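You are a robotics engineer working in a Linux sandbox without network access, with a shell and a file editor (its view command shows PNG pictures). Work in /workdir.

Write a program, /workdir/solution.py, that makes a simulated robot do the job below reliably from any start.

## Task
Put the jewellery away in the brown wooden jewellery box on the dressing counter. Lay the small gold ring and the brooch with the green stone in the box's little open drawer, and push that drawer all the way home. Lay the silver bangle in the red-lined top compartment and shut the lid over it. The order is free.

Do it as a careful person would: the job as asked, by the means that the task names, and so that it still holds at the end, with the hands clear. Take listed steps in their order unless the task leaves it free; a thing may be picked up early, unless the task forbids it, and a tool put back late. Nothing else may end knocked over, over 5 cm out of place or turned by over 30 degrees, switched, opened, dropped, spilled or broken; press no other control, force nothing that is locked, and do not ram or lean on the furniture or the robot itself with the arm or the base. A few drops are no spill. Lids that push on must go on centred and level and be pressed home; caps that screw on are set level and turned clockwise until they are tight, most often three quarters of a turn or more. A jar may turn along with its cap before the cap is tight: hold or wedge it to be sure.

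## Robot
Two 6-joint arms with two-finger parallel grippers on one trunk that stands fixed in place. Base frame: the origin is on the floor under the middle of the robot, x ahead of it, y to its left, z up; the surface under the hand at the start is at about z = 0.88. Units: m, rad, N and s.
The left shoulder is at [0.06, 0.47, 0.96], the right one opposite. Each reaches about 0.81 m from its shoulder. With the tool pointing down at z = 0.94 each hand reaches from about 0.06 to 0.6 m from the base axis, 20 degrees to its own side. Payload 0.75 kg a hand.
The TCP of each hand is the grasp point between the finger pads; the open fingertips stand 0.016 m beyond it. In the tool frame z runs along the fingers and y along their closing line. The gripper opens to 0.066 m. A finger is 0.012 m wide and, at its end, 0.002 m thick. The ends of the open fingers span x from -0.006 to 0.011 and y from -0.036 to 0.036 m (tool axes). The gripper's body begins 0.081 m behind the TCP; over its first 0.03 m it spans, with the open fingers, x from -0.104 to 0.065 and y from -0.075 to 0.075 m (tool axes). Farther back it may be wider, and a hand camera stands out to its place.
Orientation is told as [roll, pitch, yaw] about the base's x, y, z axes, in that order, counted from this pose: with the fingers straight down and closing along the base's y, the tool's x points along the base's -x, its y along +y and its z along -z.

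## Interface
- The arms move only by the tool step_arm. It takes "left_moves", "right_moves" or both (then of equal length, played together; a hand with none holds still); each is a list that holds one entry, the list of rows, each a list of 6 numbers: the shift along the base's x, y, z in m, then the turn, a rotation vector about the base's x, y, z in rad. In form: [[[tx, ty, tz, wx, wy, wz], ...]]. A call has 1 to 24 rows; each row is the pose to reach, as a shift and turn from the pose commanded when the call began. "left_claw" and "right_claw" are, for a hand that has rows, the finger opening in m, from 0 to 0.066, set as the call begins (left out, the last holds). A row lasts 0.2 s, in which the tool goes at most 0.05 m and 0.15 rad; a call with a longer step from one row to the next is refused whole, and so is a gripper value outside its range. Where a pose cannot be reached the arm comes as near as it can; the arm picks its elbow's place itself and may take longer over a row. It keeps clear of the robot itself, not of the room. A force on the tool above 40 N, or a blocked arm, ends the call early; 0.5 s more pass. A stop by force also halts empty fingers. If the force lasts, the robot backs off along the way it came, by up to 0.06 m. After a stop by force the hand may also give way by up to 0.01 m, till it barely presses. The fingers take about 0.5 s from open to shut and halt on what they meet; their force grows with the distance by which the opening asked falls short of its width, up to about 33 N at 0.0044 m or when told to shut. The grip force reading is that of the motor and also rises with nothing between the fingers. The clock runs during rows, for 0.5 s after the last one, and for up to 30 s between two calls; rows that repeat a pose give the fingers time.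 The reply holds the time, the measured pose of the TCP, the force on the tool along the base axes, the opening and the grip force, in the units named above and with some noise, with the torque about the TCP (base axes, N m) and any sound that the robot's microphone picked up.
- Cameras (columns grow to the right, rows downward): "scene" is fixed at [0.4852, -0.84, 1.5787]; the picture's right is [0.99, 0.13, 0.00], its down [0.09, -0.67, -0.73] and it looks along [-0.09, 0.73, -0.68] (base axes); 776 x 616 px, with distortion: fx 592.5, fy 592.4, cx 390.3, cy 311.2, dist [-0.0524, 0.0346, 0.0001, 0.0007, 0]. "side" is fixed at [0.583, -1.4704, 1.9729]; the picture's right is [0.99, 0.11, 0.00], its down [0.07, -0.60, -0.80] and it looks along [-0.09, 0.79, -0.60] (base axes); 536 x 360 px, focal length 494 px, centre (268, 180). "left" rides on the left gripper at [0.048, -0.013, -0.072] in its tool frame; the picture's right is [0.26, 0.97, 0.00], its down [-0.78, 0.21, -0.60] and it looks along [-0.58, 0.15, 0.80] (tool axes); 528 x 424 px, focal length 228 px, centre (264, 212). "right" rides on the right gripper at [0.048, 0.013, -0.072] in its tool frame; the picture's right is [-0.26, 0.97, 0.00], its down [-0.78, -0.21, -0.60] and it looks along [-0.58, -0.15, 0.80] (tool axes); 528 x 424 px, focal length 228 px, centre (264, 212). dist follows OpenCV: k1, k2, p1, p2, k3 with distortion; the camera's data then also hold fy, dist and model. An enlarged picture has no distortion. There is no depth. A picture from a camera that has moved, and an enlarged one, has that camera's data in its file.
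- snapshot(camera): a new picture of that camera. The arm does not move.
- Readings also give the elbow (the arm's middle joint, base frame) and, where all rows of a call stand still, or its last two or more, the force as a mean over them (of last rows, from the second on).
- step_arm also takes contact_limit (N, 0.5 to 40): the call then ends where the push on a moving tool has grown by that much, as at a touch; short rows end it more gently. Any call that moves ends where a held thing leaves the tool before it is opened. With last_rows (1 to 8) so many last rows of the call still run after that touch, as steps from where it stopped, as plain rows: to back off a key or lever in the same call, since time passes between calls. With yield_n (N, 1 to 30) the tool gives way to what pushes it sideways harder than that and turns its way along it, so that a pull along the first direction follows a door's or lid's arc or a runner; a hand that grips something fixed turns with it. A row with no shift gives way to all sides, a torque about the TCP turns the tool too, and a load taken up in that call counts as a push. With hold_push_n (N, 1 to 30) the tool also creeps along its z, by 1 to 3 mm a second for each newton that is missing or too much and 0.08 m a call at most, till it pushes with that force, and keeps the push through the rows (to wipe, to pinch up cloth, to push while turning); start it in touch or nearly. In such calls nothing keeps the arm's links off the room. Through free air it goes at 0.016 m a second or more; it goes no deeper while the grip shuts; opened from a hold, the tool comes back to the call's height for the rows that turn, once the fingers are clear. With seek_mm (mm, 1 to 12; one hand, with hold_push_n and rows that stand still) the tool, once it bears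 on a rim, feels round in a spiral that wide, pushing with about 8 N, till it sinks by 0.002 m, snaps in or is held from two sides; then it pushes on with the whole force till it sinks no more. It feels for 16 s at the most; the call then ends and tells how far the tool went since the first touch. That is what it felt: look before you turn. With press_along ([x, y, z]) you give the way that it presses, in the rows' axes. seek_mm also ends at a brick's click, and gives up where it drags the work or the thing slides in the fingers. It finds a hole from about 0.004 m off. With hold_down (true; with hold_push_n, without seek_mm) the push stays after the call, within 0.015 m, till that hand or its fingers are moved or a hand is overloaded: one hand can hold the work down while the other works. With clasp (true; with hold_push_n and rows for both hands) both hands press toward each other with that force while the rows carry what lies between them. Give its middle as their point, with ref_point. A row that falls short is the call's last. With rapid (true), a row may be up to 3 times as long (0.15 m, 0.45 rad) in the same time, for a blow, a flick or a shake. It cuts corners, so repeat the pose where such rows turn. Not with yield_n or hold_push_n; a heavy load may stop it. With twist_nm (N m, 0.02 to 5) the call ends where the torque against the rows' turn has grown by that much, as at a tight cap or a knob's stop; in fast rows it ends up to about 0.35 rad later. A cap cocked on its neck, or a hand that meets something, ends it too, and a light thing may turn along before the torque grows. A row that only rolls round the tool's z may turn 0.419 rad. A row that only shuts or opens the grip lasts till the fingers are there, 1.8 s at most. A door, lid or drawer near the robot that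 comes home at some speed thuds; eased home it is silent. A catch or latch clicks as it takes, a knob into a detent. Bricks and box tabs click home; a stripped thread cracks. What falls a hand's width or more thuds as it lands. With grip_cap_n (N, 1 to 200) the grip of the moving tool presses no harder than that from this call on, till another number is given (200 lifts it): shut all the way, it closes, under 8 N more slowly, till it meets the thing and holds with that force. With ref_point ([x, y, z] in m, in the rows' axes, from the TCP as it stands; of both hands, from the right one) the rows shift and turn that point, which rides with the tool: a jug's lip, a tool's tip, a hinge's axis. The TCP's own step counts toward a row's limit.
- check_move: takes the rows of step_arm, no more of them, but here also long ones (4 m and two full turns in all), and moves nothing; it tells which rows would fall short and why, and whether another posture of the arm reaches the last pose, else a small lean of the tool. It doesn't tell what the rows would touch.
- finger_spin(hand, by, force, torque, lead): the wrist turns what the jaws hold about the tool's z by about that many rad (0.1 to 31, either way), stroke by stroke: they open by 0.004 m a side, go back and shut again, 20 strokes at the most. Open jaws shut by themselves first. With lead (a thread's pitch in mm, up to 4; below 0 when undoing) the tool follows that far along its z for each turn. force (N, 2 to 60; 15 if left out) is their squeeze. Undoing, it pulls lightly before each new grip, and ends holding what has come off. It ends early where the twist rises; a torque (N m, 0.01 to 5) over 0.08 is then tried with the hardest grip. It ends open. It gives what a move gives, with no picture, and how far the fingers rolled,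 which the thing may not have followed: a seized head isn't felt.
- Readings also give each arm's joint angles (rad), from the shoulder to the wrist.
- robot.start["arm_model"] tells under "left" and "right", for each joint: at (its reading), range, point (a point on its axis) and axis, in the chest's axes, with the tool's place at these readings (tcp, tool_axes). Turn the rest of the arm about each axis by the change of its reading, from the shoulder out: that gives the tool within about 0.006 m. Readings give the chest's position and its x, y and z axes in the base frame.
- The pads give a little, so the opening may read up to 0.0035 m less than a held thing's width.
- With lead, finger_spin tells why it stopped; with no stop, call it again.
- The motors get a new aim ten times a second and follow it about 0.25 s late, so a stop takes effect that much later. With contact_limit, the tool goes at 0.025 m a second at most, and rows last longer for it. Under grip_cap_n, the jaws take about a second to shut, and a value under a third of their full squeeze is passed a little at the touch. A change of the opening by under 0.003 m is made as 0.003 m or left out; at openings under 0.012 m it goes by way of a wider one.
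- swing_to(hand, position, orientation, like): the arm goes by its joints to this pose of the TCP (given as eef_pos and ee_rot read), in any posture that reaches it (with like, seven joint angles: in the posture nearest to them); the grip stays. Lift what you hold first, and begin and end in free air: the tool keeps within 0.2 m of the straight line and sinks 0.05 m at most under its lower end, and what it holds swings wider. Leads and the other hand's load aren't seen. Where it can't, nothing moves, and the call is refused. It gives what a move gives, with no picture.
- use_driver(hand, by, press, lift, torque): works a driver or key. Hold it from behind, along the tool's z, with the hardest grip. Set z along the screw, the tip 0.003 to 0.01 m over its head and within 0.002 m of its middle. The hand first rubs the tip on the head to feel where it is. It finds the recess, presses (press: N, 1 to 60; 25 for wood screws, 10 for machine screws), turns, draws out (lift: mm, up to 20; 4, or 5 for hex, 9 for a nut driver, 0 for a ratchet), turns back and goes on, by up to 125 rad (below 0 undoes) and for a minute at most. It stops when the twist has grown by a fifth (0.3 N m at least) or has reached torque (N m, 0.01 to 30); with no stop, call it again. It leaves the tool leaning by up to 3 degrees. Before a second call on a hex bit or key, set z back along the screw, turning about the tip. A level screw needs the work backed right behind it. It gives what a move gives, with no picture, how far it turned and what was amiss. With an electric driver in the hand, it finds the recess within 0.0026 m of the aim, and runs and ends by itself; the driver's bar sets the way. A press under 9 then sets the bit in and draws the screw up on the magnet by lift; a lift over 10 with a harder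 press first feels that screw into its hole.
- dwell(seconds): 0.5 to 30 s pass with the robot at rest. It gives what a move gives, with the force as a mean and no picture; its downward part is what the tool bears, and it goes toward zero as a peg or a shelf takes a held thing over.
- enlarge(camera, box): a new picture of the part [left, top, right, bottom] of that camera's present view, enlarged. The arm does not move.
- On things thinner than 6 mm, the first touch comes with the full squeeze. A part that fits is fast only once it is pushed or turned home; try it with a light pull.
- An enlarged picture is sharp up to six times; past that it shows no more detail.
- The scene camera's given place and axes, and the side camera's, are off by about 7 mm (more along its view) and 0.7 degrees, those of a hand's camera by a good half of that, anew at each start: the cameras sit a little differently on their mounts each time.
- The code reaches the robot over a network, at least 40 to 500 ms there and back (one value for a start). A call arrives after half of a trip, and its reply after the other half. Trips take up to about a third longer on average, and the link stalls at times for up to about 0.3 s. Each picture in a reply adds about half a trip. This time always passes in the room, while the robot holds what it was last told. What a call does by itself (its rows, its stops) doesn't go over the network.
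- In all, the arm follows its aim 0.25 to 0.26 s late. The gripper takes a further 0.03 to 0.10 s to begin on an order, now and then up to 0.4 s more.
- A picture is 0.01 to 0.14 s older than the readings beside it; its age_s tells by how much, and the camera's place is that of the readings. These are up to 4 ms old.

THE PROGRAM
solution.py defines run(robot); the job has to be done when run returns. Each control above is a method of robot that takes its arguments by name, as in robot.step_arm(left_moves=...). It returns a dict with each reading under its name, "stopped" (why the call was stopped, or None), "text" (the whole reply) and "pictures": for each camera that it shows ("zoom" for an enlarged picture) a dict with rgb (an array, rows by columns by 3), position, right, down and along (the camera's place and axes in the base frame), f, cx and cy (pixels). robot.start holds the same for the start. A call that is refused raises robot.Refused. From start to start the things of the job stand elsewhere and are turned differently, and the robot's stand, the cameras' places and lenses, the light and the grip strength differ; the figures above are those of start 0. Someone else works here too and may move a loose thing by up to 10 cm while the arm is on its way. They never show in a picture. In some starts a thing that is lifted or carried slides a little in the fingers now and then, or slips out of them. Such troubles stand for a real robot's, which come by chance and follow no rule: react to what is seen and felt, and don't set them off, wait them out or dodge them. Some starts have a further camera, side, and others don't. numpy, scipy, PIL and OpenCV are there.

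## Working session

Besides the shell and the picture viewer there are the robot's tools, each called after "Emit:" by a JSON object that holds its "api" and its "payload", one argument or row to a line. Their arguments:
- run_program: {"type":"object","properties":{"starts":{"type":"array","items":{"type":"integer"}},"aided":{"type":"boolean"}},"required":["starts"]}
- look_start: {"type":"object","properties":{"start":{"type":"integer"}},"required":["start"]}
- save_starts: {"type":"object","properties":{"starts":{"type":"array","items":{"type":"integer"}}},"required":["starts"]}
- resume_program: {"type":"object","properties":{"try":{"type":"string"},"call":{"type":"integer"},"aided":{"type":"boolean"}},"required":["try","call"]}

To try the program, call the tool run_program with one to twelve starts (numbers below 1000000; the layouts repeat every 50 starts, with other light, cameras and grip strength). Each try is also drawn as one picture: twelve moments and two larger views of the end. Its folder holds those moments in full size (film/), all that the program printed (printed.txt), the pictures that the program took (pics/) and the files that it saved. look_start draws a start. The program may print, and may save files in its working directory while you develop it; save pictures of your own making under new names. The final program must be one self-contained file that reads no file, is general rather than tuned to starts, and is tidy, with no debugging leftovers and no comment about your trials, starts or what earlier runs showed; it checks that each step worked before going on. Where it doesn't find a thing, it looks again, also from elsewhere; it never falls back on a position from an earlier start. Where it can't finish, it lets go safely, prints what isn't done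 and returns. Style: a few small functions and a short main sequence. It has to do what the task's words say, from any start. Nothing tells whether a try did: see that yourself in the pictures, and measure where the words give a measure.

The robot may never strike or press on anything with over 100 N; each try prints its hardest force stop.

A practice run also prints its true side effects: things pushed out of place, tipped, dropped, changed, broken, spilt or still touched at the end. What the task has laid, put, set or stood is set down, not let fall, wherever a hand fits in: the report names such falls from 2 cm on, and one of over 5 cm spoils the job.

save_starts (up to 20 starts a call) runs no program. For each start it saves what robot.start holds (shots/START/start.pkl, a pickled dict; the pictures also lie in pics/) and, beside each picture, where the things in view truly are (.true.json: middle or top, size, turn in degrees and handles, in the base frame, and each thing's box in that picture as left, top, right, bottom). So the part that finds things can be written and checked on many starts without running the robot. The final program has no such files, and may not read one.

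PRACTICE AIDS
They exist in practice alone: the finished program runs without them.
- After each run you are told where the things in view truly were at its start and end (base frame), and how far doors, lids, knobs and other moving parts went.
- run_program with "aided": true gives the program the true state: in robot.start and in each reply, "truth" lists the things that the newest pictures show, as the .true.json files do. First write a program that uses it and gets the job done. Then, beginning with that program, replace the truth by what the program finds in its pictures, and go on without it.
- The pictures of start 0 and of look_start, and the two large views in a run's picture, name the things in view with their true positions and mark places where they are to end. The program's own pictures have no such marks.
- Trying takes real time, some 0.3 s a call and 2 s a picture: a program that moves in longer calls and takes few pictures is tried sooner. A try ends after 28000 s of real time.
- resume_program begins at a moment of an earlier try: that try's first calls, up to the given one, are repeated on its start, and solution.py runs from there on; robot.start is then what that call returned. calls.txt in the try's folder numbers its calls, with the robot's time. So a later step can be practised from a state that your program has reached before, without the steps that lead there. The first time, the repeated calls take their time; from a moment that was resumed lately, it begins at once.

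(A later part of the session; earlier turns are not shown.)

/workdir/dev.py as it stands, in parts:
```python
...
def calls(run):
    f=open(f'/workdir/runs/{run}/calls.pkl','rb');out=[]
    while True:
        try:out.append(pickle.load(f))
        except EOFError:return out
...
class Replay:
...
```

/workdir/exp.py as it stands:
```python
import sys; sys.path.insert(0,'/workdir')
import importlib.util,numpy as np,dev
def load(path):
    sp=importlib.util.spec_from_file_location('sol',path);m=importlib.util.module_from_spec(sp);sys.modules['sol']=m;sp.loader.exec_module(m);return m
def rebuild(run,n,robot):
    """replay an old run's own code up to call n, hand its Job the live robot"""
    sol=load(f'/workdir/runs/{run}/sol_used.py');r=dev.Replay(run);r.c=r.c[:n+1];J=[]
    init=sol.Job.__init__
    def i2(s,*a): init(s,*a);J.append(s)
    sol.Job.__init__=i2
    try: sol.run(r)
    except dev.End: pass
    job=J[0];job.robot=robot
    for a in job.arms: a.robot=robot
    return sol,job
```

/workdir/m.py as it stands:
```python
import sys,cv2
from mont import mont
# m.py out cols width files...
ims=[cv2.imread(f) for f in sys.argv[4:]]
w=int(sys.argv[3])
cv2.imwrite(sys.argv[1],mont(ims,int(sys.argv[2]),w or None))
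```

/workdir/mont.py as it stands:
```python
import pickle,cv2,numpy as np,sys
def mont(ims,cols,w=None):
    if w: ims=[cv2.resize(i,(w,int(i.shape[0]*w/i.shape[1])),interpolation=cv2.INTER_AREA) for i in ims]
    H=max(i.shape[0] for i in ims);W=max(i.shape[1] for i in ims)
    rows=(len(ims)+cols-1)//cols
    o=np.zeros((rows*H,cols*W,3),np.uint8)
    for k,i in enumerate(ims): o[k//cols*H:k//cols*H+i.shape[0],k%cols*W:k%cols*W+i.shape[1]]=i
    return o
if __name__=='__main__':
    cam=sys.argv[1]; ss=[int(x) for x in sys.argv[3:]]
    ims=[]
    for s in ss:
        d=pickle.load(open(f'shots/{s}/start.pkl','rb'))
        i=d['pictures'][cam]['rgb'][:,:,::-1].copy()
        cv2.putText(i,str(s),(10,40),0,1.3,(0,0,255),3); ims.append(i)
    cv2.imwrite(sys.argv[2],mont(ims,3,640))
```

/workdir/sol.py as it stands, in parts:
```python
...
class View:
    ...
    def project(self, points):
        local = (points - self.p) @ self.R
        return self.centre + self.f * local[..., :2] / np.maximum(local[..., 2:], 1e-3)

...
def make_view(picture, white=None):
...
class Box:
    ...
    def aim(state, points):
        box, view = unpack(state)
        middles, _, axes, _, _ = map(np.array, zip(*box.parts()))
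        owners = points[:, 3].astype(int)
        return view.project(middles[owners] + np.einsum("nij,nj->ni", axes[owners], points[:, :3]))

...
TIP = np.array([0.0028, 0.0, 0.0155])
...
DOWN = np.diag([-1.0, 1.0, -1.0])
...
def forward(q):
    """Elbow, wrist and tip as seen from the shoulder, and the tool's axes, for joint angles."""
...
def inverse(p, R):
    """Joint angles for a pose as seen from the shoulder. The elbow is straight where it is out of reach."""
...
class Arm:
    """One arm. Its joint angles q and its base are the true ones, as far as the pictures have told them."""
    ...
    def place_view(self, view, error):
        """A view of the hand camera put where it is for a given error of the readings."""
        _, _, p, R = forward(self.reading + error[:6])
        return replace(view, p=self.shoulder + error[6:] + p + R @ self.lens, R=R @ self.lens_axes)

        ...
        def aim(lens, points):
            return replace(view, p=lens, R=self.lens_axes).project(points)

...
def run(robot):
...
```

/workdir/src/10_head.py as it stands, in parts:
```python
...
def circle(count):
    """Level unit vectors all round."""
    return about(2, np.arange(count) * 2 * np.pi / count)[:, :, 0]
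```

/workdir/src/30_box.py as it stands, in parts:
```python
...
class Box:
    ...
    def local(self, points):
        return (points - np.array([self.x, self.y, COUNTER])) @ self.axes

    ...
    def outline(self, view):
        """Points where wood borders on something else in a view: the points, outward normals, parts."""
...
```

```bash
cd /workdir
python - <<'E'
from dev import calls
import numpy as np
for run in('007_start7','007_start14'):
    c=calls(run);last=None
    for i,(n,k,o) in enumerate(c):
        if isinstance(o,dict) and o.get('pictures'):
            T={t['name']:t for t in o['truth']}
            if 'jewellery box lid' in T and 'jewellery box' in T:
                v=(T['jewellery box lid']['now'],T['jewellery box']['centre'][:2],T['jewellery box']['yaw'],T.get('jewellery box drawer',{}).get('now'))
                if v!=last: print(run,i,o.get('clock'),v)
                last=v
E
grep -n "LAY\|took\|feel off" runs/007_start14/trace.txt | cut -c1-170; sed -n '/LAY right \[3[45]/,/DRAWER/p' runs/007_start14/trace.txt | cut -c1-150 | tail -22; ls runs/007_start7/pics | tail -12
```

```text
007_start7 0 0.0 (85.0, [0.31, 0.154], 106.0, 0.06)
007_start7 67 None (83.3, [0.31, 0.154], 106.0, 0.0599)
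007_start7 212 None (84.1, [0.301, 0.153], 110.0, 0.0)
007_start7 224 None (-0.0, [0.301, 0.153], 110.0, 0.0)
007_start14 0 0.0 (85.0, [0.353, -0.017], -60.0, 0.06)
007_start14 38 None (84.9, [0.353, -0.017], -61.0, 0.06)
007_start14 69 None (84.5, [0.353, -0.017], -60.0, 0.06)
25: 18  35.1   feel off [0.  0.  4.8]
30: 22  38.9 took [ 0.3  0.  -1.3] 0.0223 [ 527. -297.  916.] tilt 1 
32: 22  38.9 LAY right [295.5 -58.4 891. ] local [74. 20. 11.] yaw -150 roll 0 pitch 15 askew 0
66: 48  75.2   feel off [0.  0.  5.9]
76: 57  82.5 took [ 1.2  0.  -1.8] 0.0344 [ 499. -259.  918.] tilt 1 
78: 57  82.5 LAY right [266.4 -17.4 891. ] local [ 79. -30.  11.] yaw 30 roll 7 pitch -7 askew 7
109: 80 116.9   feel off [0. 0. 5.]
118: 88 123.3 took [-0.3 32.  -3.5] 0.0071 [ 508. -354.  917.] tilt 1 
120: 88 123.3 LAY right [359.8 -21.9 919. ] local [ 0. 20. 39.] yaw -150 roll 0 pitch 22 askew 7
 88 123.3 LAY right [359.8 -21.9 919. ] local [ 0. 20. 39.] yaw -150 roll 0 pitch 22 askew 7
 89 129.7     mv r 4 tip [343.6   6.5 987.4] e [-1.5 -0.1  2.3] F [ -9. -17.  -5.] bend 1.06
 90 129.7   fit share 0.82
 90 129.7   see_box right dtip [1.3 1.4 0.4] err [-0.3  0.3 -0.5  0.1  1.4  2.5] [ 0.2 12.6  2.5] drawer 59.3 lid 85.4
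 91 131.4     mv r 1 tip [345.    7.8 968.4] e [-0.2  1.2  3.3] F [3. 4. 7.] bend 1.12
 92 132.2     mv r 1 tip [344.7   7.6 964.8] e [-0.5  1.  -0.3] F [2. 6. 6.] bend 1.13
 93 132.2   fit share 0.87
 93 132.2   see_box right dtip [-1.1  0.3 -0.3] err [-0.3  0.3 -0.5  0.1  1.4  2.4] [ 0.  12.8  2.4] drawer 59.3 lid 85.5
 94 133.9     mv r 1 tip [345.8   6.5 940.8] e [ 0.6 -0.1  0.8] F [2. 4. 6.] bend 1.17
 95 134.7     mv r 1 tip [344.7   6.3 927.4] e [-0.5 -0.3  0.3] F [3. 4. 7.] bend 1.20
 96 135.8     grip 0.020999999999999998 -> 0.0212 0.1
 97 137.2     mv r 1 tip [343.3   6.  969.1] e [-1.3 -0.5 -7.5] F [-2. -2. -9.] bend 1.11
 98 138.4     grip 0.066 -> 0.0659 0.0
 98 138.4   cost look there 0.3
 99 140.7     mv r 4 tip [ 260.1  -41.  1083.6] e [ 2.  -1.5  0.5] F [ 5. 15.  5.] bend 1.35
100 140.7   fit share 0.98
100 140.7   see_box right dtip [-1.  -0.6  1.4] err [-0.3  0.3 -0.6  0.   1.5  2.4] [-0.9 12.4  3.2] drawer 59.3 lid 85.5
100 140.7   cost shut the drawer 0.4
100 140.7   cost reach the drawer 0.0
100 140.7 DRAWER right -0.025 yaw -0 roll -15 pitch -45 yaw -0 roll -15 pitch -45
213_left.json
213_left.png
216_left.json
216_left.png
226_left.json
226_left.png
231_left.json
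231_left.png
247_left.json
247_left.png
260_left.json
260_left.png
```

```bash
cd /workdir; python m.py v/a.png 3 440 runs/007_start7/pics/{216,226,231,247,260}_left.png runs/007_start14/pics/$(ls runs/007_start14/pics | grep right.png | tail -2 | head -1)
```

```text
(no output)
```

View /workdir/v/a.png

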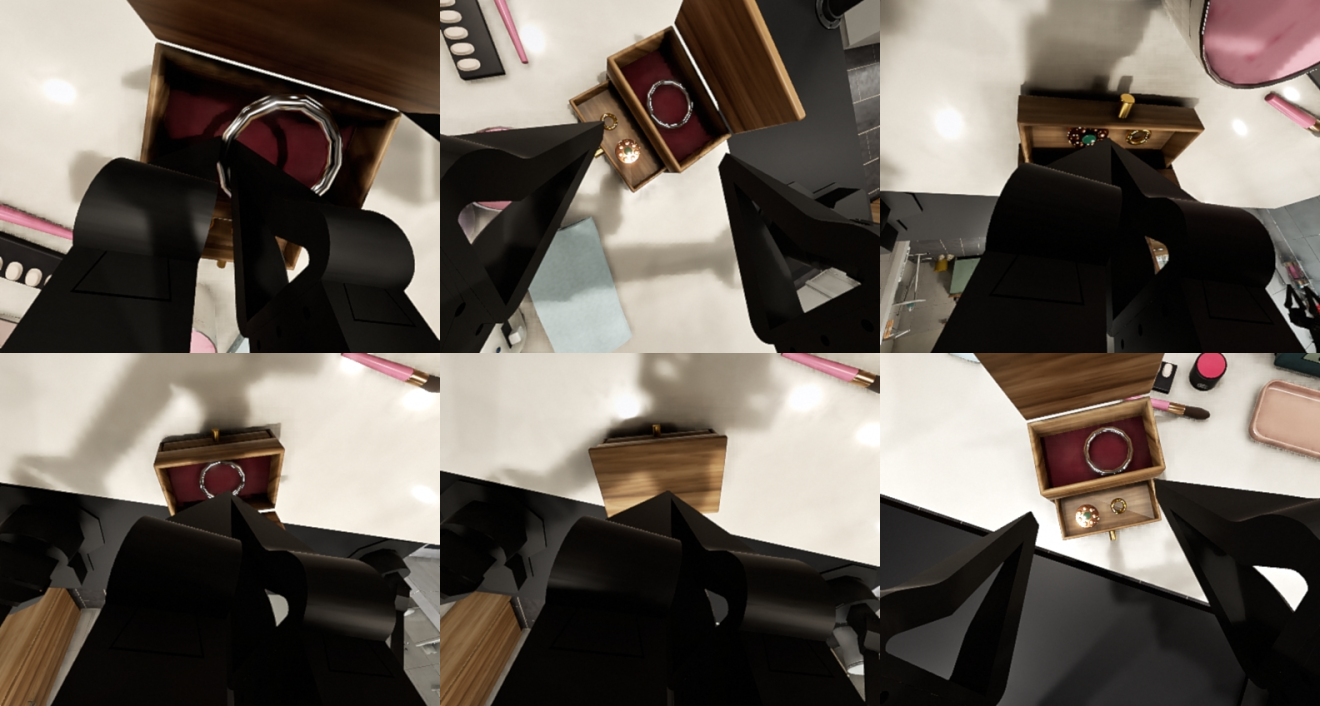

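```bash
cd /workdir; cat > t13.py <<'E'
import exp,dev,cv2,numpy as np,sys
from mont import mont
ims=[]
for n in(212,224):
    sol,job=exp.rebuild('007_start7',n,None);a=job.arms[1];pic=dev.calls('007_start7')[n][2]['pictures']['left']
    v=a.place_view(sol.make_view(pic,a.white),a.error);box=job.room.box
    im=cv2.resize(pic['rgb'][60:200,160:360,::-1],None,fx=4,fy=4,interpolation=cv2.INTER_CUBIC)
    im=(255*(im/255)**.6).astype(np.uint8);ims.append(im.copy())
    for p in v.project(box.outline(v)[0]): cv2.circle(im,tuple(((p-[160,60])*4).astype(int)),1,(0,255,0),-1)
    ims.append(im);print(box,box.local(v.p))
cv2.imwrite('v/a.png',mont(ims,2))
E
python t13.py
```

```text
Box(x=np.float64(0.31552546186016056), y=np.float64(0.15765874731789678), yaw=np.float64(0.27894413426629544), drawer=np.float64(0.0), lid=np.float64(1.4904749370909036))
Box(x=np.float64(0.31552546186016056), y=np.float64(0.15765874731789678), yaw=np.float64(0.27894413426629544), drawer=0, lid=np.float64(1.4904749370909036)) [0.14832083 0.02122836 0.29046099]
Box(x=np.float64(0.31552546186016056), y=np.float64(0.15765874731789678), yaw=np.float64(0.27894413426629544), drawer=np.float64(0.0), lid=np.float64(1.4904749370909036))
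Box(x=np.float64(0.31552546186016056), y=np.float64(0.15765874731789678), yaw=np.float64(0.27894413426629544), drawer=np.float64(0.0), lid=np.float64(0.0001293466191661216))
Box(x=np.float64(0.31552546186016056), y=np.float64(0.15765874731789678), yaw=np.float64(0.27894413426629544), drawer=0, lid=0) [1.02519030e-01 2.12675226e-04 3.10465140e-01]
```

View /workdir/v/a.png

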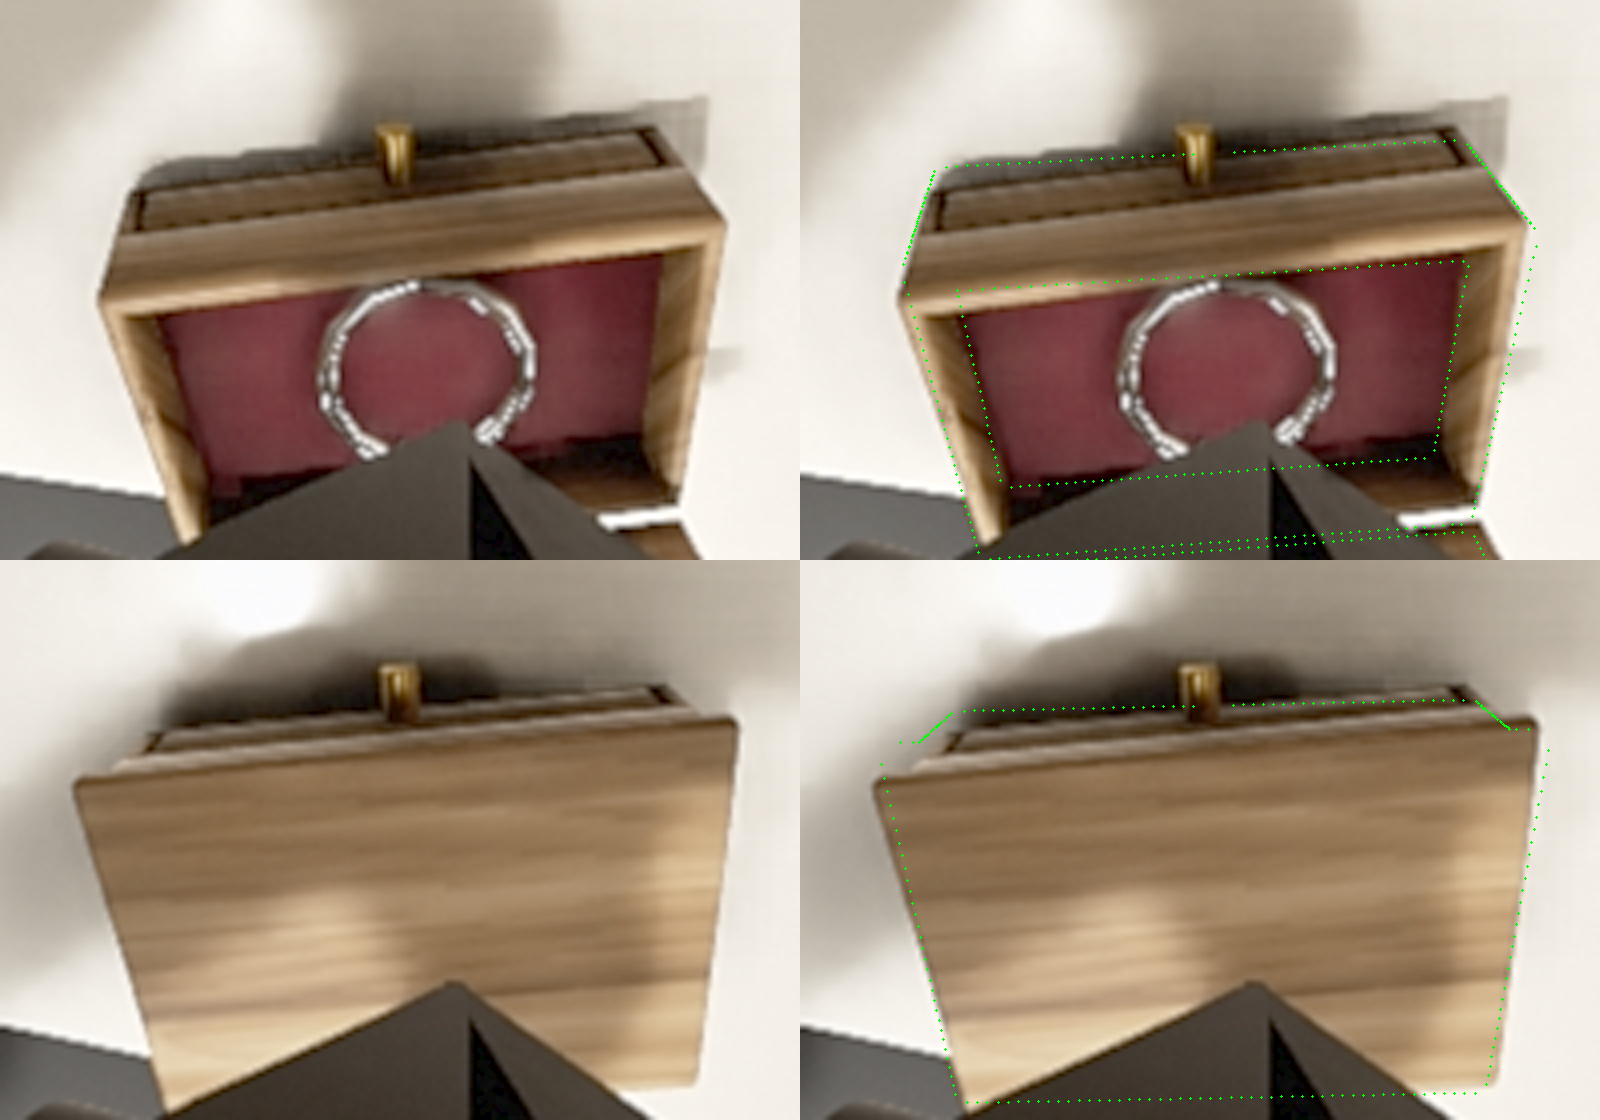

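```bash
cd /workdir; cat > t14.py <<'E'
import exp,dev,numpy as np,sys,pickle,io,contextlib
def data(run):
    sol=exp.load(f'/workdir/runs/{run}/sol_used.py');r=dev.Replay(run);D=[]
    send=sol.Arm.send
    def s2(a,aims,**k):
        b=a.reading.copy();a0=a.aim.copy();send(a,aims,**k)
        if not k: D.append((r.n,a.name,b,a.reading.copy(),np.r_[[a0],aims],a.load is not None))
    sol.Arm.send=s2
    try:
        with contextlib.redirect_stdout(io.StringIO()): sol.run(r)
    except (dev.End,Exception): pass
    return D
if __name__=='__main__':
    A={run:data(run) for run in sys.argv[1:]};pickle.dump(A,open('v/lag.pkl','wb'))
    print({k:len(v) for k,v in A.items()})
E
python t14.py 007_start0 007_start7 007_start14 006_start28 006_start7
cat > t15.py <<'E'
import pickle,numpy as np,cv2
A=pickle.load(open('v/lag.pkl','rb'))
def plot(ax,xs,ys,cs,xr,yr,title):
    im=np.full((300,400,3),255,np.uint8)
    for y in np.arange(-60,61,10):
        v=int(299-(y-yr[0])/(yr[1]-yr[0])*299);cv2.line(im,(0,v),(399,v),(200,200,200) if y else (0,0,0));cv2.putText(im,str(y),(0,v),0,.35,(0,0,0))
    for x,y,c in zip(xs,ys,cs): cv2.circle(im,(int((x-xr[0])/(xr[1]-xr[0])*399),int(299-(y-yr[0])/(yr[1]-yr[0])*299)),2,c,-1)
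    cv2.putText(im,title,(40,15),0,.45,(0,0,0));return im
rows=[]
from sol import forward
for run,name in(('007_start7','right'),('007_start7','left'),('007_start14','right')):
    D=[d for d in A[run] if d[1]==name];ims=[]
    for j in(0,1,2,4):
        xs,ys,cs=[],[],[]
        for n,_,b,q,aims,load in D:
            el,wr,p,R=forward(q);com=(wr+p)/2
            x=np.hypot(*com[:2]) if j<2 else np.hypot(*com[:2])-np.hypot(*el[:2])*np.sign(q[1]) if j==2 else (np.hypot(*p[:2])-np.hypot(*wr[:2]))+.3
            big=len(aims)>6;d=q[j]-b[j]
            if big: d=aims[-1][j]-aims[-3][j]
            c=(160,160,160) if abs(d)<.001 else ((0,0,255) if not big else (0,170,255)) if d>0 else ((255,0,0) if not big else (255,200,0))
            xs.append(x);ys.append((aims[-1][j]-q[j])*1e3);cs.append(c)
        ims.append(plot(0,xs,ys,cs,(.1,.65),(-45,25),f'{run} {name} j{j}'))
    rows.append(np.hstack(ims))
cv2.imwrite('v/a.png',np.vstack(rows))
E
python t15.py
```

```text
Traceback (most recent call last):
  File "/workdir/t14.py", line 14, in <module>
    A={run:data(run) for run in sys.argv[1:]};pickle.dump(A,open('v/lag.pkl','wb'))
           ~~~~^^^^^
  File "/workdir/t14.py", line 3, in data
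    sol=exp.load(f'/workdir/runs/{run}/sol_used.py');r=dev.Replay(run);D=[]
  File "/workdir/exp.py", line 4, in load
    sp=importlib.util.spec_from_file_location('sol',path);m=importlib.util.module_from_spec(sp);sys.modules['sol']=m;sp.loader.exec_module(m);return m
                                                                                                                     ~~~~~~~~~~~~~~~~~~~~~^^^
  File "<frozen importlib._bootstrap_external>", line 1019, in exec_module
  File "<frozen importlib._bootstrap_external>", line 1156, in get_code
  File "<frozen importlib._bootstrap_external>", line 1214, in get_data
FileNotFoundError: [Errno 2] No such file or directory: '/workdir/runs/006_start28/sol_used.py'
Traceback (most recent call last):
  File "/workdir/t15.py", line 2, in <module>
    A=pickle.load(open('v/lag.pkl','rb'))
                  ~~~~^^^^^^^^^^^^^^^^^^
FileNotFoundError: [Errno 2] No such file or directory: 'v/lag.pkl'
```

View /workdir/v/a.png

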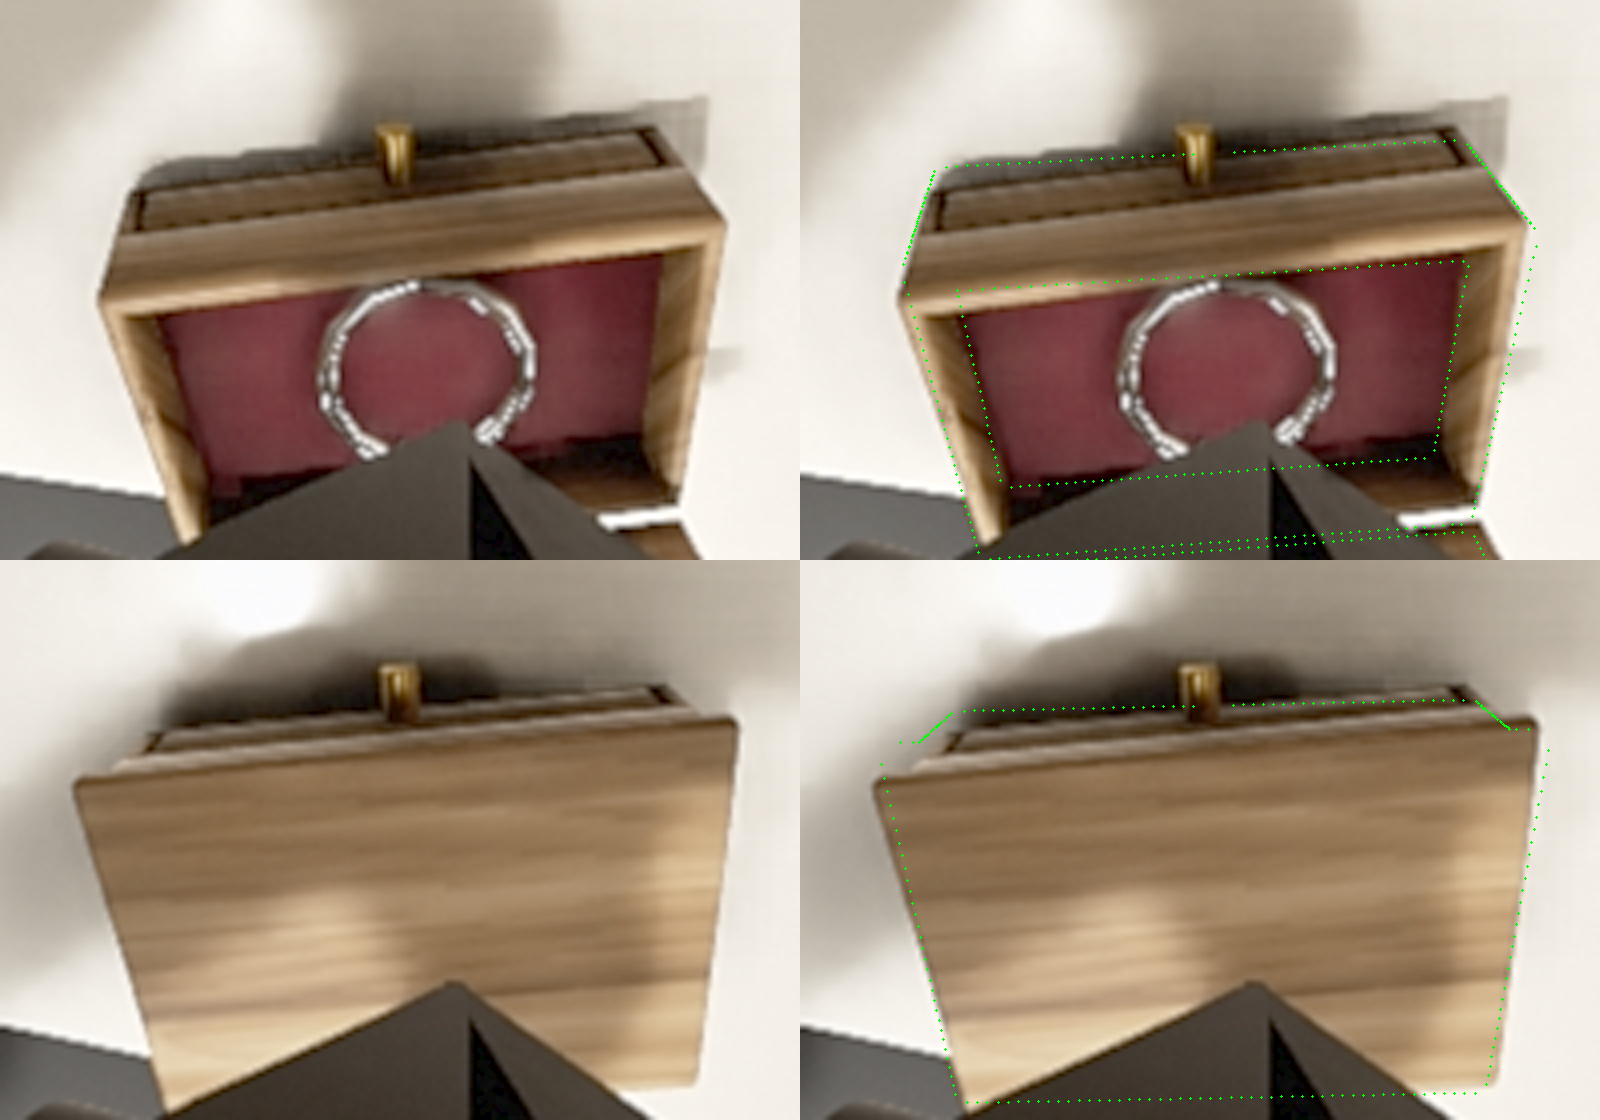

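```bash
cd /workdir; python t14.py 007_start0 007_start7 007_start14 && python t15.py && cp v/a.png v/lag.png
```

```text
{'007_start0': 30, '007_start7': 152, '007_start14': 77}
```

View /workdir/v/lag.png

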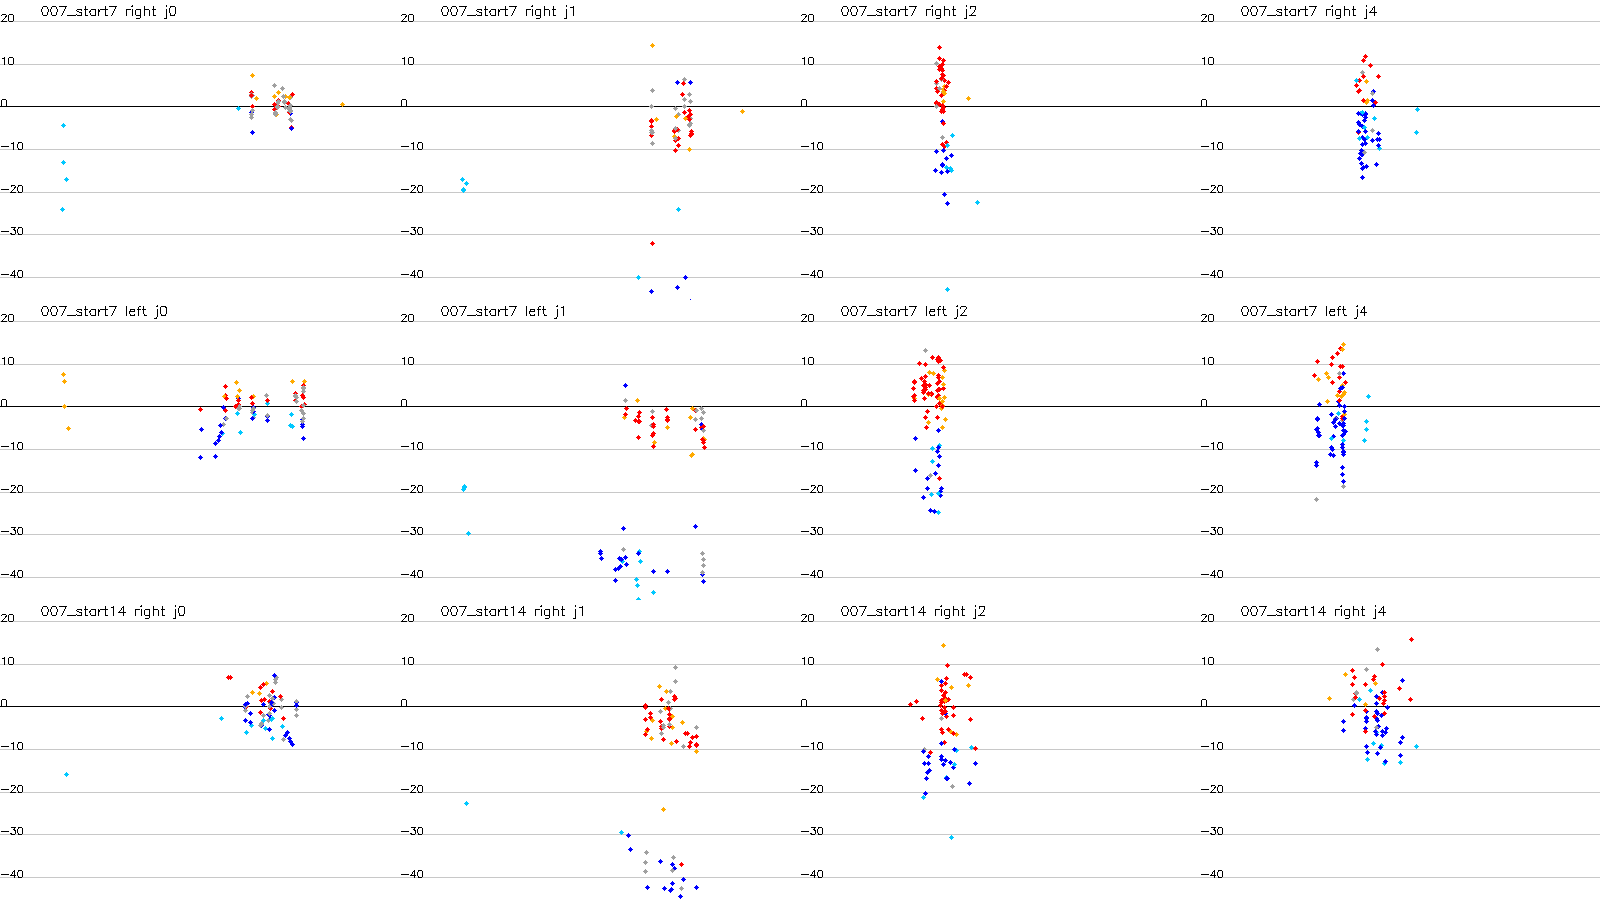

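```bash
cd /workdir; cat > t16.py <<'E'
import pickle,numpy as np,sys
np.set_printoptions(precision=0,suppress=True,linewidth=200,formatter={'float':lambda v:'%5.0f'%v})
A=pickle.load(open('v/lag.pkl','rb'))
for n,name,b,q,aims,load in A[sys.argv[1]]:
    if int(sys.argv[2])<=n<=int(sys.argv[3]): print('%3d'%n,name[0],'%2d'%(len(aims)-1),'daim',(aims[-1]-aims[0])*1e3,'dq',(q-b)*1e3,'lag',(aims[-1]-q)*1e3)
E
python t16.py 007_start0 10 41; python t16.py 007_start7 10 36
```

```text
 10 r 11 daim [  301     5   246  -696  -221  1184] dq [  306    -0   228  -684  -212  1177] lag [   -2     6    -4    -6    -4     9]
 12 r  2 daim [   -7   -61   115   -11   -74    29] dq [   -6   -16   109   -10   -72    33] lag [   -1   -39    -2    -9    -2     6]
 13 r  1 daim [   -0   -10     1    -3     1    -1] dq [   -1    -8     3   -11    -2     1] lag [   -1   -41    -5    -2     1     4]
 14 r  1 daim [    0    -5    -1     9    11    -1] dq [   -0    -5     1     3     4     2] lag [    0   -42    -7     5     7     0]
 15 r  1 daim [    1    -2   -18     2     0    -9] dq [    1     0   -11     8     9    -7] lag [    0   -44   -15    -2    -1    -2]
 17 r  2 daim [    0    35    39   -13   -41    20] dq [    0     1    22   -13   -35    17] lag [    0    -8     3    -3    -5     1]
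 18 r  1 daim [    0     5     3     8     0    -1] dq [   -0     4     5     8    -5     2] lag [    0    -7     1    -3    -0    -2]
 19 r  1 daim [    0     6     4   -10    -4     1] dq [   -0     2    -0    -3     0    -6] lag [    1    -3     5   -10    -4     5]
 20 r  1 daim [    0    -6   -24     2    21    -6] dq [    2     2   -11    -5    19     2] lag [   -1   -10    -8    -3    -3    -2]
 22 r  2 daim [   18   -75    95    -0   -32    23] dq [   17   -39    75    -3   -24    16] lag [    2   -44    10    -2    -8     7]
 23 r  1 daim [   -1    -5     3     2    -0     5] dq [    1   -10    14    -0    -5    13] lag [   -1   -39    -1    -0    -3    -1]
 24 r  1 daim [   -2     1   -21     2    11    -9] dq [   -0     0   -15     2    13    -6] lag [   -2   -39    -7    -0    -5    -5]
 25 r  1 daim [   -2     1    20     1   -13     0] dq [   -2    -1    17    -1   -22    -1] lag [   -2   -37    -4     1     3    -4]
 26 r  1 daim [   -1    31   -18     0     8    10] dq [   -2     1    -7     1     8     4] lag [   -1    -7   -14     0     3     2]
 27 r  1 daim [    1     3     1    -0    -2     0] dq [   -2     1    -6     0     4    -1] lag [    1    -5    -8    -0    -2     4]
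 29 r  2 daim [   19   -74    94    -2   -27    27] dq [   16   -42    80    -1   -21    25] lag [    6   -36     4    -3    -4     8]
 30 r  1 daim [    3    -2    -1    -2     2     3] dq [    5    -2     3    -2    -2     5] lag [    5   -36    -0    -4    -1     6]
 31 r  1 daim [    1    -1   -19    -1    11    -0] dq [    3     0    -4    -3    10     6] lag [    2   -37   -15    -2     1    -1]
 32 r  1 daim [   -1     3    20    -1   -19    -6] dq [    1    -0     7     0   -17     1] lag [   -0   -34    -2    -3    -1    -8]
 33 r  1 daim [   -2     1   -18    -0    11    -3] dq [   -1    -2    -3     2     9   -12] lag [   -1   -31   -16    -5     2     1]
 35 r  2 daim [   19   -44    81    -2   -20    37] dq [   15   -33    55    -4   -11    25] lag [    3   -41     8    -3    -5    13]
 36 r  1 daim [    2    -5     5     1     0     5] dq [    4    -3     6    -0     1    16] lag [    2   -43     7    -2    -6     2]
 37 r  1 daim [   -0    -3     1     1    -1   -10] dq [   -0    -8     7     1    -7    -1] lag [    2   -37     1    -2     0    -8]
 38 r  1 daim [   -0    32     1    -1    -4    -0] dq [   -0     1     0     0    -1   -10] lag [    2    -6     2    -3    -3     2]
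 39 r  1 daim [    0     4    -1    -1    -1    10] dq [   -0     1    -0     0     1     4] lag [    2    -3     1    -3    -5     9]
 41 r  3 daim [    0   -63   -76    18    98   -46] dq [   -0   -21   -68    15    98   -36] lag [    3   -45    -9     1    -1    -1]
 11 r 35 daim [  293   367  -396  -756   320 -4055] dq [  292   333  -387  -755   318 -4046] lag [    2    -3   -15    -5    -3    -6]
 13 r  2 daim [    4    16    49   -10   -38    24] dq [    1    12    41    -5   -43    19] lag [    4     3    -8    -9     0     2]
 15 r  1 daim [    1    18    12    -9   -25    13] dq [    1    15     8    -6   -24     9] lag [    2     5    -9    -5     4     6]
 16 r  1 daim [   -1     7     2    -1    -5     6] dq [    1    14     1    -7    -3    13] lag [    1    -1    -9     1     1    -2]
 17 r  1 daim [    0     4     4     4    -7     4] dq [   -0     1    -1     1    -1     2] lag [    1     2    -4     4    -6     0]
 18 r  1 daim [    0     4     4    -2    -7     4] dq [    0    -1     1    -0    -5     2] lag [    1     6    -1     2    -8     2]
 19 r  1 daim [    0    -6    -7     3    12   -12] dq [    0     0    -0     0     1    -2] lag [    1     0    -7     5     3    -8]
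 22 r  3 daim [   -1   -65   -73    22    97   -45] dq [   -1   -26   -56    26    87   -44] lag [   -0   -40   -23     1    10    -7]
 23 r 16 daim [  690   -44    77    -1   -81   -76] dq [  687   -60    61     5   -61   -86] lag [    3   -24    -7    -5   -10     3]
 24 r  3 daim [    2    63    67   -17   -74    43] dq [    4    46    50   -17   -71    45] lag [    1    -7    11    -5   -13     2]
 25 r  1 daim [   -0     1     9    -2   -13     2] dq [   -0     2    12    -1   -18     0] lag [    1    -9     8    -6    -8     3]
 26 r  1 daim [    0     4     4    -2    -8     4] dq [   -0     0     5    -1    -9     0] lag [    1    -6     7    -7    -6     7]
 27 r  1 daim [    0     4     4    -2    -8     4] dq [    1     0     2    -7    -5     0] lag [    0    -2    10    -2    -9    10]
 28 r  1 daim [    0     4     4    -2    -7     4] dq [    0    -3     7    -4    -9     1] lag [    0     6     7    -1    -8    13]
 29 r  1 daim [    0    -9   -25    11    25    -9] dq [    0     2    -4     3    10     0] lag [   -0    -5   -14     7     7     4]
 31 r  4 daim [   -2   -86   -79    33   131   -64] dq [   -0   -48   -80    35   128   -60] lag [    1   -42   -11    -1     1     1]
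 34 r 31 daim [-2180  -952   369   367   636  2001] dq [-2166  -973   354   362   636  2001] lag [  -13   -19     4     3     1     1]
 35 l 12 daim [-1254   875  -607  -648    94 -1558] dq [-1257   844  -578  -636    83 -1556] lag [   -2     2   -21   -10     8    -7]
```

```bash
cd /workdir; cat > t17.py <<'E'
from sol import *
from dev import calls
np.set_printoptions(precision=2,suppress=True,linewidth=200)
for run in('007_start14','007_start7'):
  c=[o for n,k,o in calls(run) if isinstance(o,dict) and 'clock' in o]
  for h,s in(('left',1),('right',-1)):
    P=np.array([o[h+'_eef_pos'] for o in c]);E=np.array([o[h+'_ee_rot'] for o in c]);J=np.array([o[h+'_joint angles'] for o in c]);L=np.array([o[h+'_elbow'] for o in c])
    R=Rotation.from_euler('xyz',E).as_matrix()@DOWN;Q=inverse(P+R@TIP-[.06,.47*s,.96],R)
    if run=='007_start14' and h=='left': print('still std pos',P[6:].std(0)*1e3,'rot',E[6:].std(0)*1e3,'joint',J[6:].std(0)*1e3,'q',Q[6:].std(0)*1e3,'elbow',L[6:].std(0)*1e3);continue
    J=J[:,[0,1,3,4,5,6]]
    sg=np.sign([np.polyfit(J[:,j],Q[:,j],1)[0] for j in range(6)]);d=Q-sg*J
    print(run,h,sg,d.mean(0)*1e3,d.std(0)*1e3)
    _,_,p,R2=forward(sg*J+d.mean(0));print('   fk-pos',(p-R2@TIP+[.06,.47*s,.96]-P).mean(0)*1e3,(p-R2@TIP-P).std(0)*1e3)
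print(c[0]['arm_model'])
E
python t17.py
```

```text
still std pos [0.41 0.35 0.48] rot [0.   2.63 0.94] joint [0.68 2.16 0.   0.21 0.11 0.21 0.68] q [0.82 2.78 0.56 0.26 0.71 1.6 ] elbow [0.38 0.69 0.51]
007_start14 right [1. 1. 1. 1. 1. 1.] [   0.06  195.88 -196.06    0.3     0.33    0.5 ] [0.76 0.8  1.11 1.09 1.3  1.15]
   fk-pos [-0.02 -0.01 -0.  ] [0.29 0.28 0.34]
007_start7 left [-1.  1.  1. -1.  1. -1.] [  -0.29  195.86 -196.03    0.37   -0.13   -1.2 ] [0.97 0.79 1.04 0.91 1.08 1.05]
   fk-pos [-0.05 -0.07 -0.  ] [0.27 0.24 0.27]
007_start7 right [1. 1. 1. 1. 1. 1.] [   0.22  195.7  -195.86    0.17   -0.25    1.15] [0.68 0.68 0.94 1.05 1.08 1.07]
   fk-pos [-0.07  0.05  0.01] [0.21 0.24 0.29]
{'left': {'at': [1.04144, 0.23213, 0.0, 0.93864, 0.0, 1.98234, 1.03934], 'range': [[-3.05433, 3.05433], [-1.81514, 1.22173], [0.0, 0.0], [0.03491, 3.10669], [-3.05433, 3.05433], [-1.8326, 2.19911], [-3.05433, 3.05433]], 'point': [[0.06, 0.47, -0.048], [0.06, 0.47, 0.0], [0.06, 0.47, 0.0], [0.1241, 0.3604, 0.2783], [0.2171, 0.2014, 0.3561], [0.2636, 0.1219, 0.3951], [0.263, 0.123, 0.2903]], 'axis': [[0.0, 0.0, -1.0], [0.8631, 0.505, 0.0], [0.0, 0.0, 0.0], [0.8631, 0.505, 0.0], [-0.4651, 0.795, -0.3894], [0.8631, 0.5049, 0.0], [0.0058, -0.0099, 0.9999]], 'slides': [False, False, False, False, False, False, False], 'tcp': [0.2625, 0.1239, 0.1954], 'tool_axes': [[-1.0, 0.0013, 0.005], [0.0013, 1.0, 0.0099], [-0.005, 0.0099, -0.9999]]}, 'right': {'at': [-0.00052, -0.33545, 0.0, 1.58441, 0.00035, 1.90154, 0.00227], 'range': [[-3.05433, 3.05433], [-1.81514, 1.22173], [0.0, 0.0], [0.03491, 3.10669], [-3.05433, 3.05433], [-1.8326, 2.19911], [-3.05433, 3.05433]], 'point': [[0.06, -0.47, -0.0481], [0.06, -0.47, 0.0], [0.06, -0.47, 0.0], [0.0174, -0.47, 0.3029], [0.2072, -0.4701, 0.3661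], [0.302, -0.4701, 0.3978], [0.3011, -0.4701, 0.293]], 'axis': [[0.0, 0.0, 1.0], [0.0005, 1.0, 0.0], [0.0, 0.0, 0.0], [0.0005, 1.0, 0.0], [0.9486, -0.0005, 0.3164], [0.0004, 1.0, 0.0004], [-0.0088, 0.0004, -1.0]], 'slides': [False, False, False, False, False, False, False], 'tcp': [0.3004, -0.4701, 0.198], 'tool_axes': [[-1.0, 0.0034, 0.008], [0.0034, 1.0, 0.0003], [-0.008, 0.0004, -1.0]]}}
```

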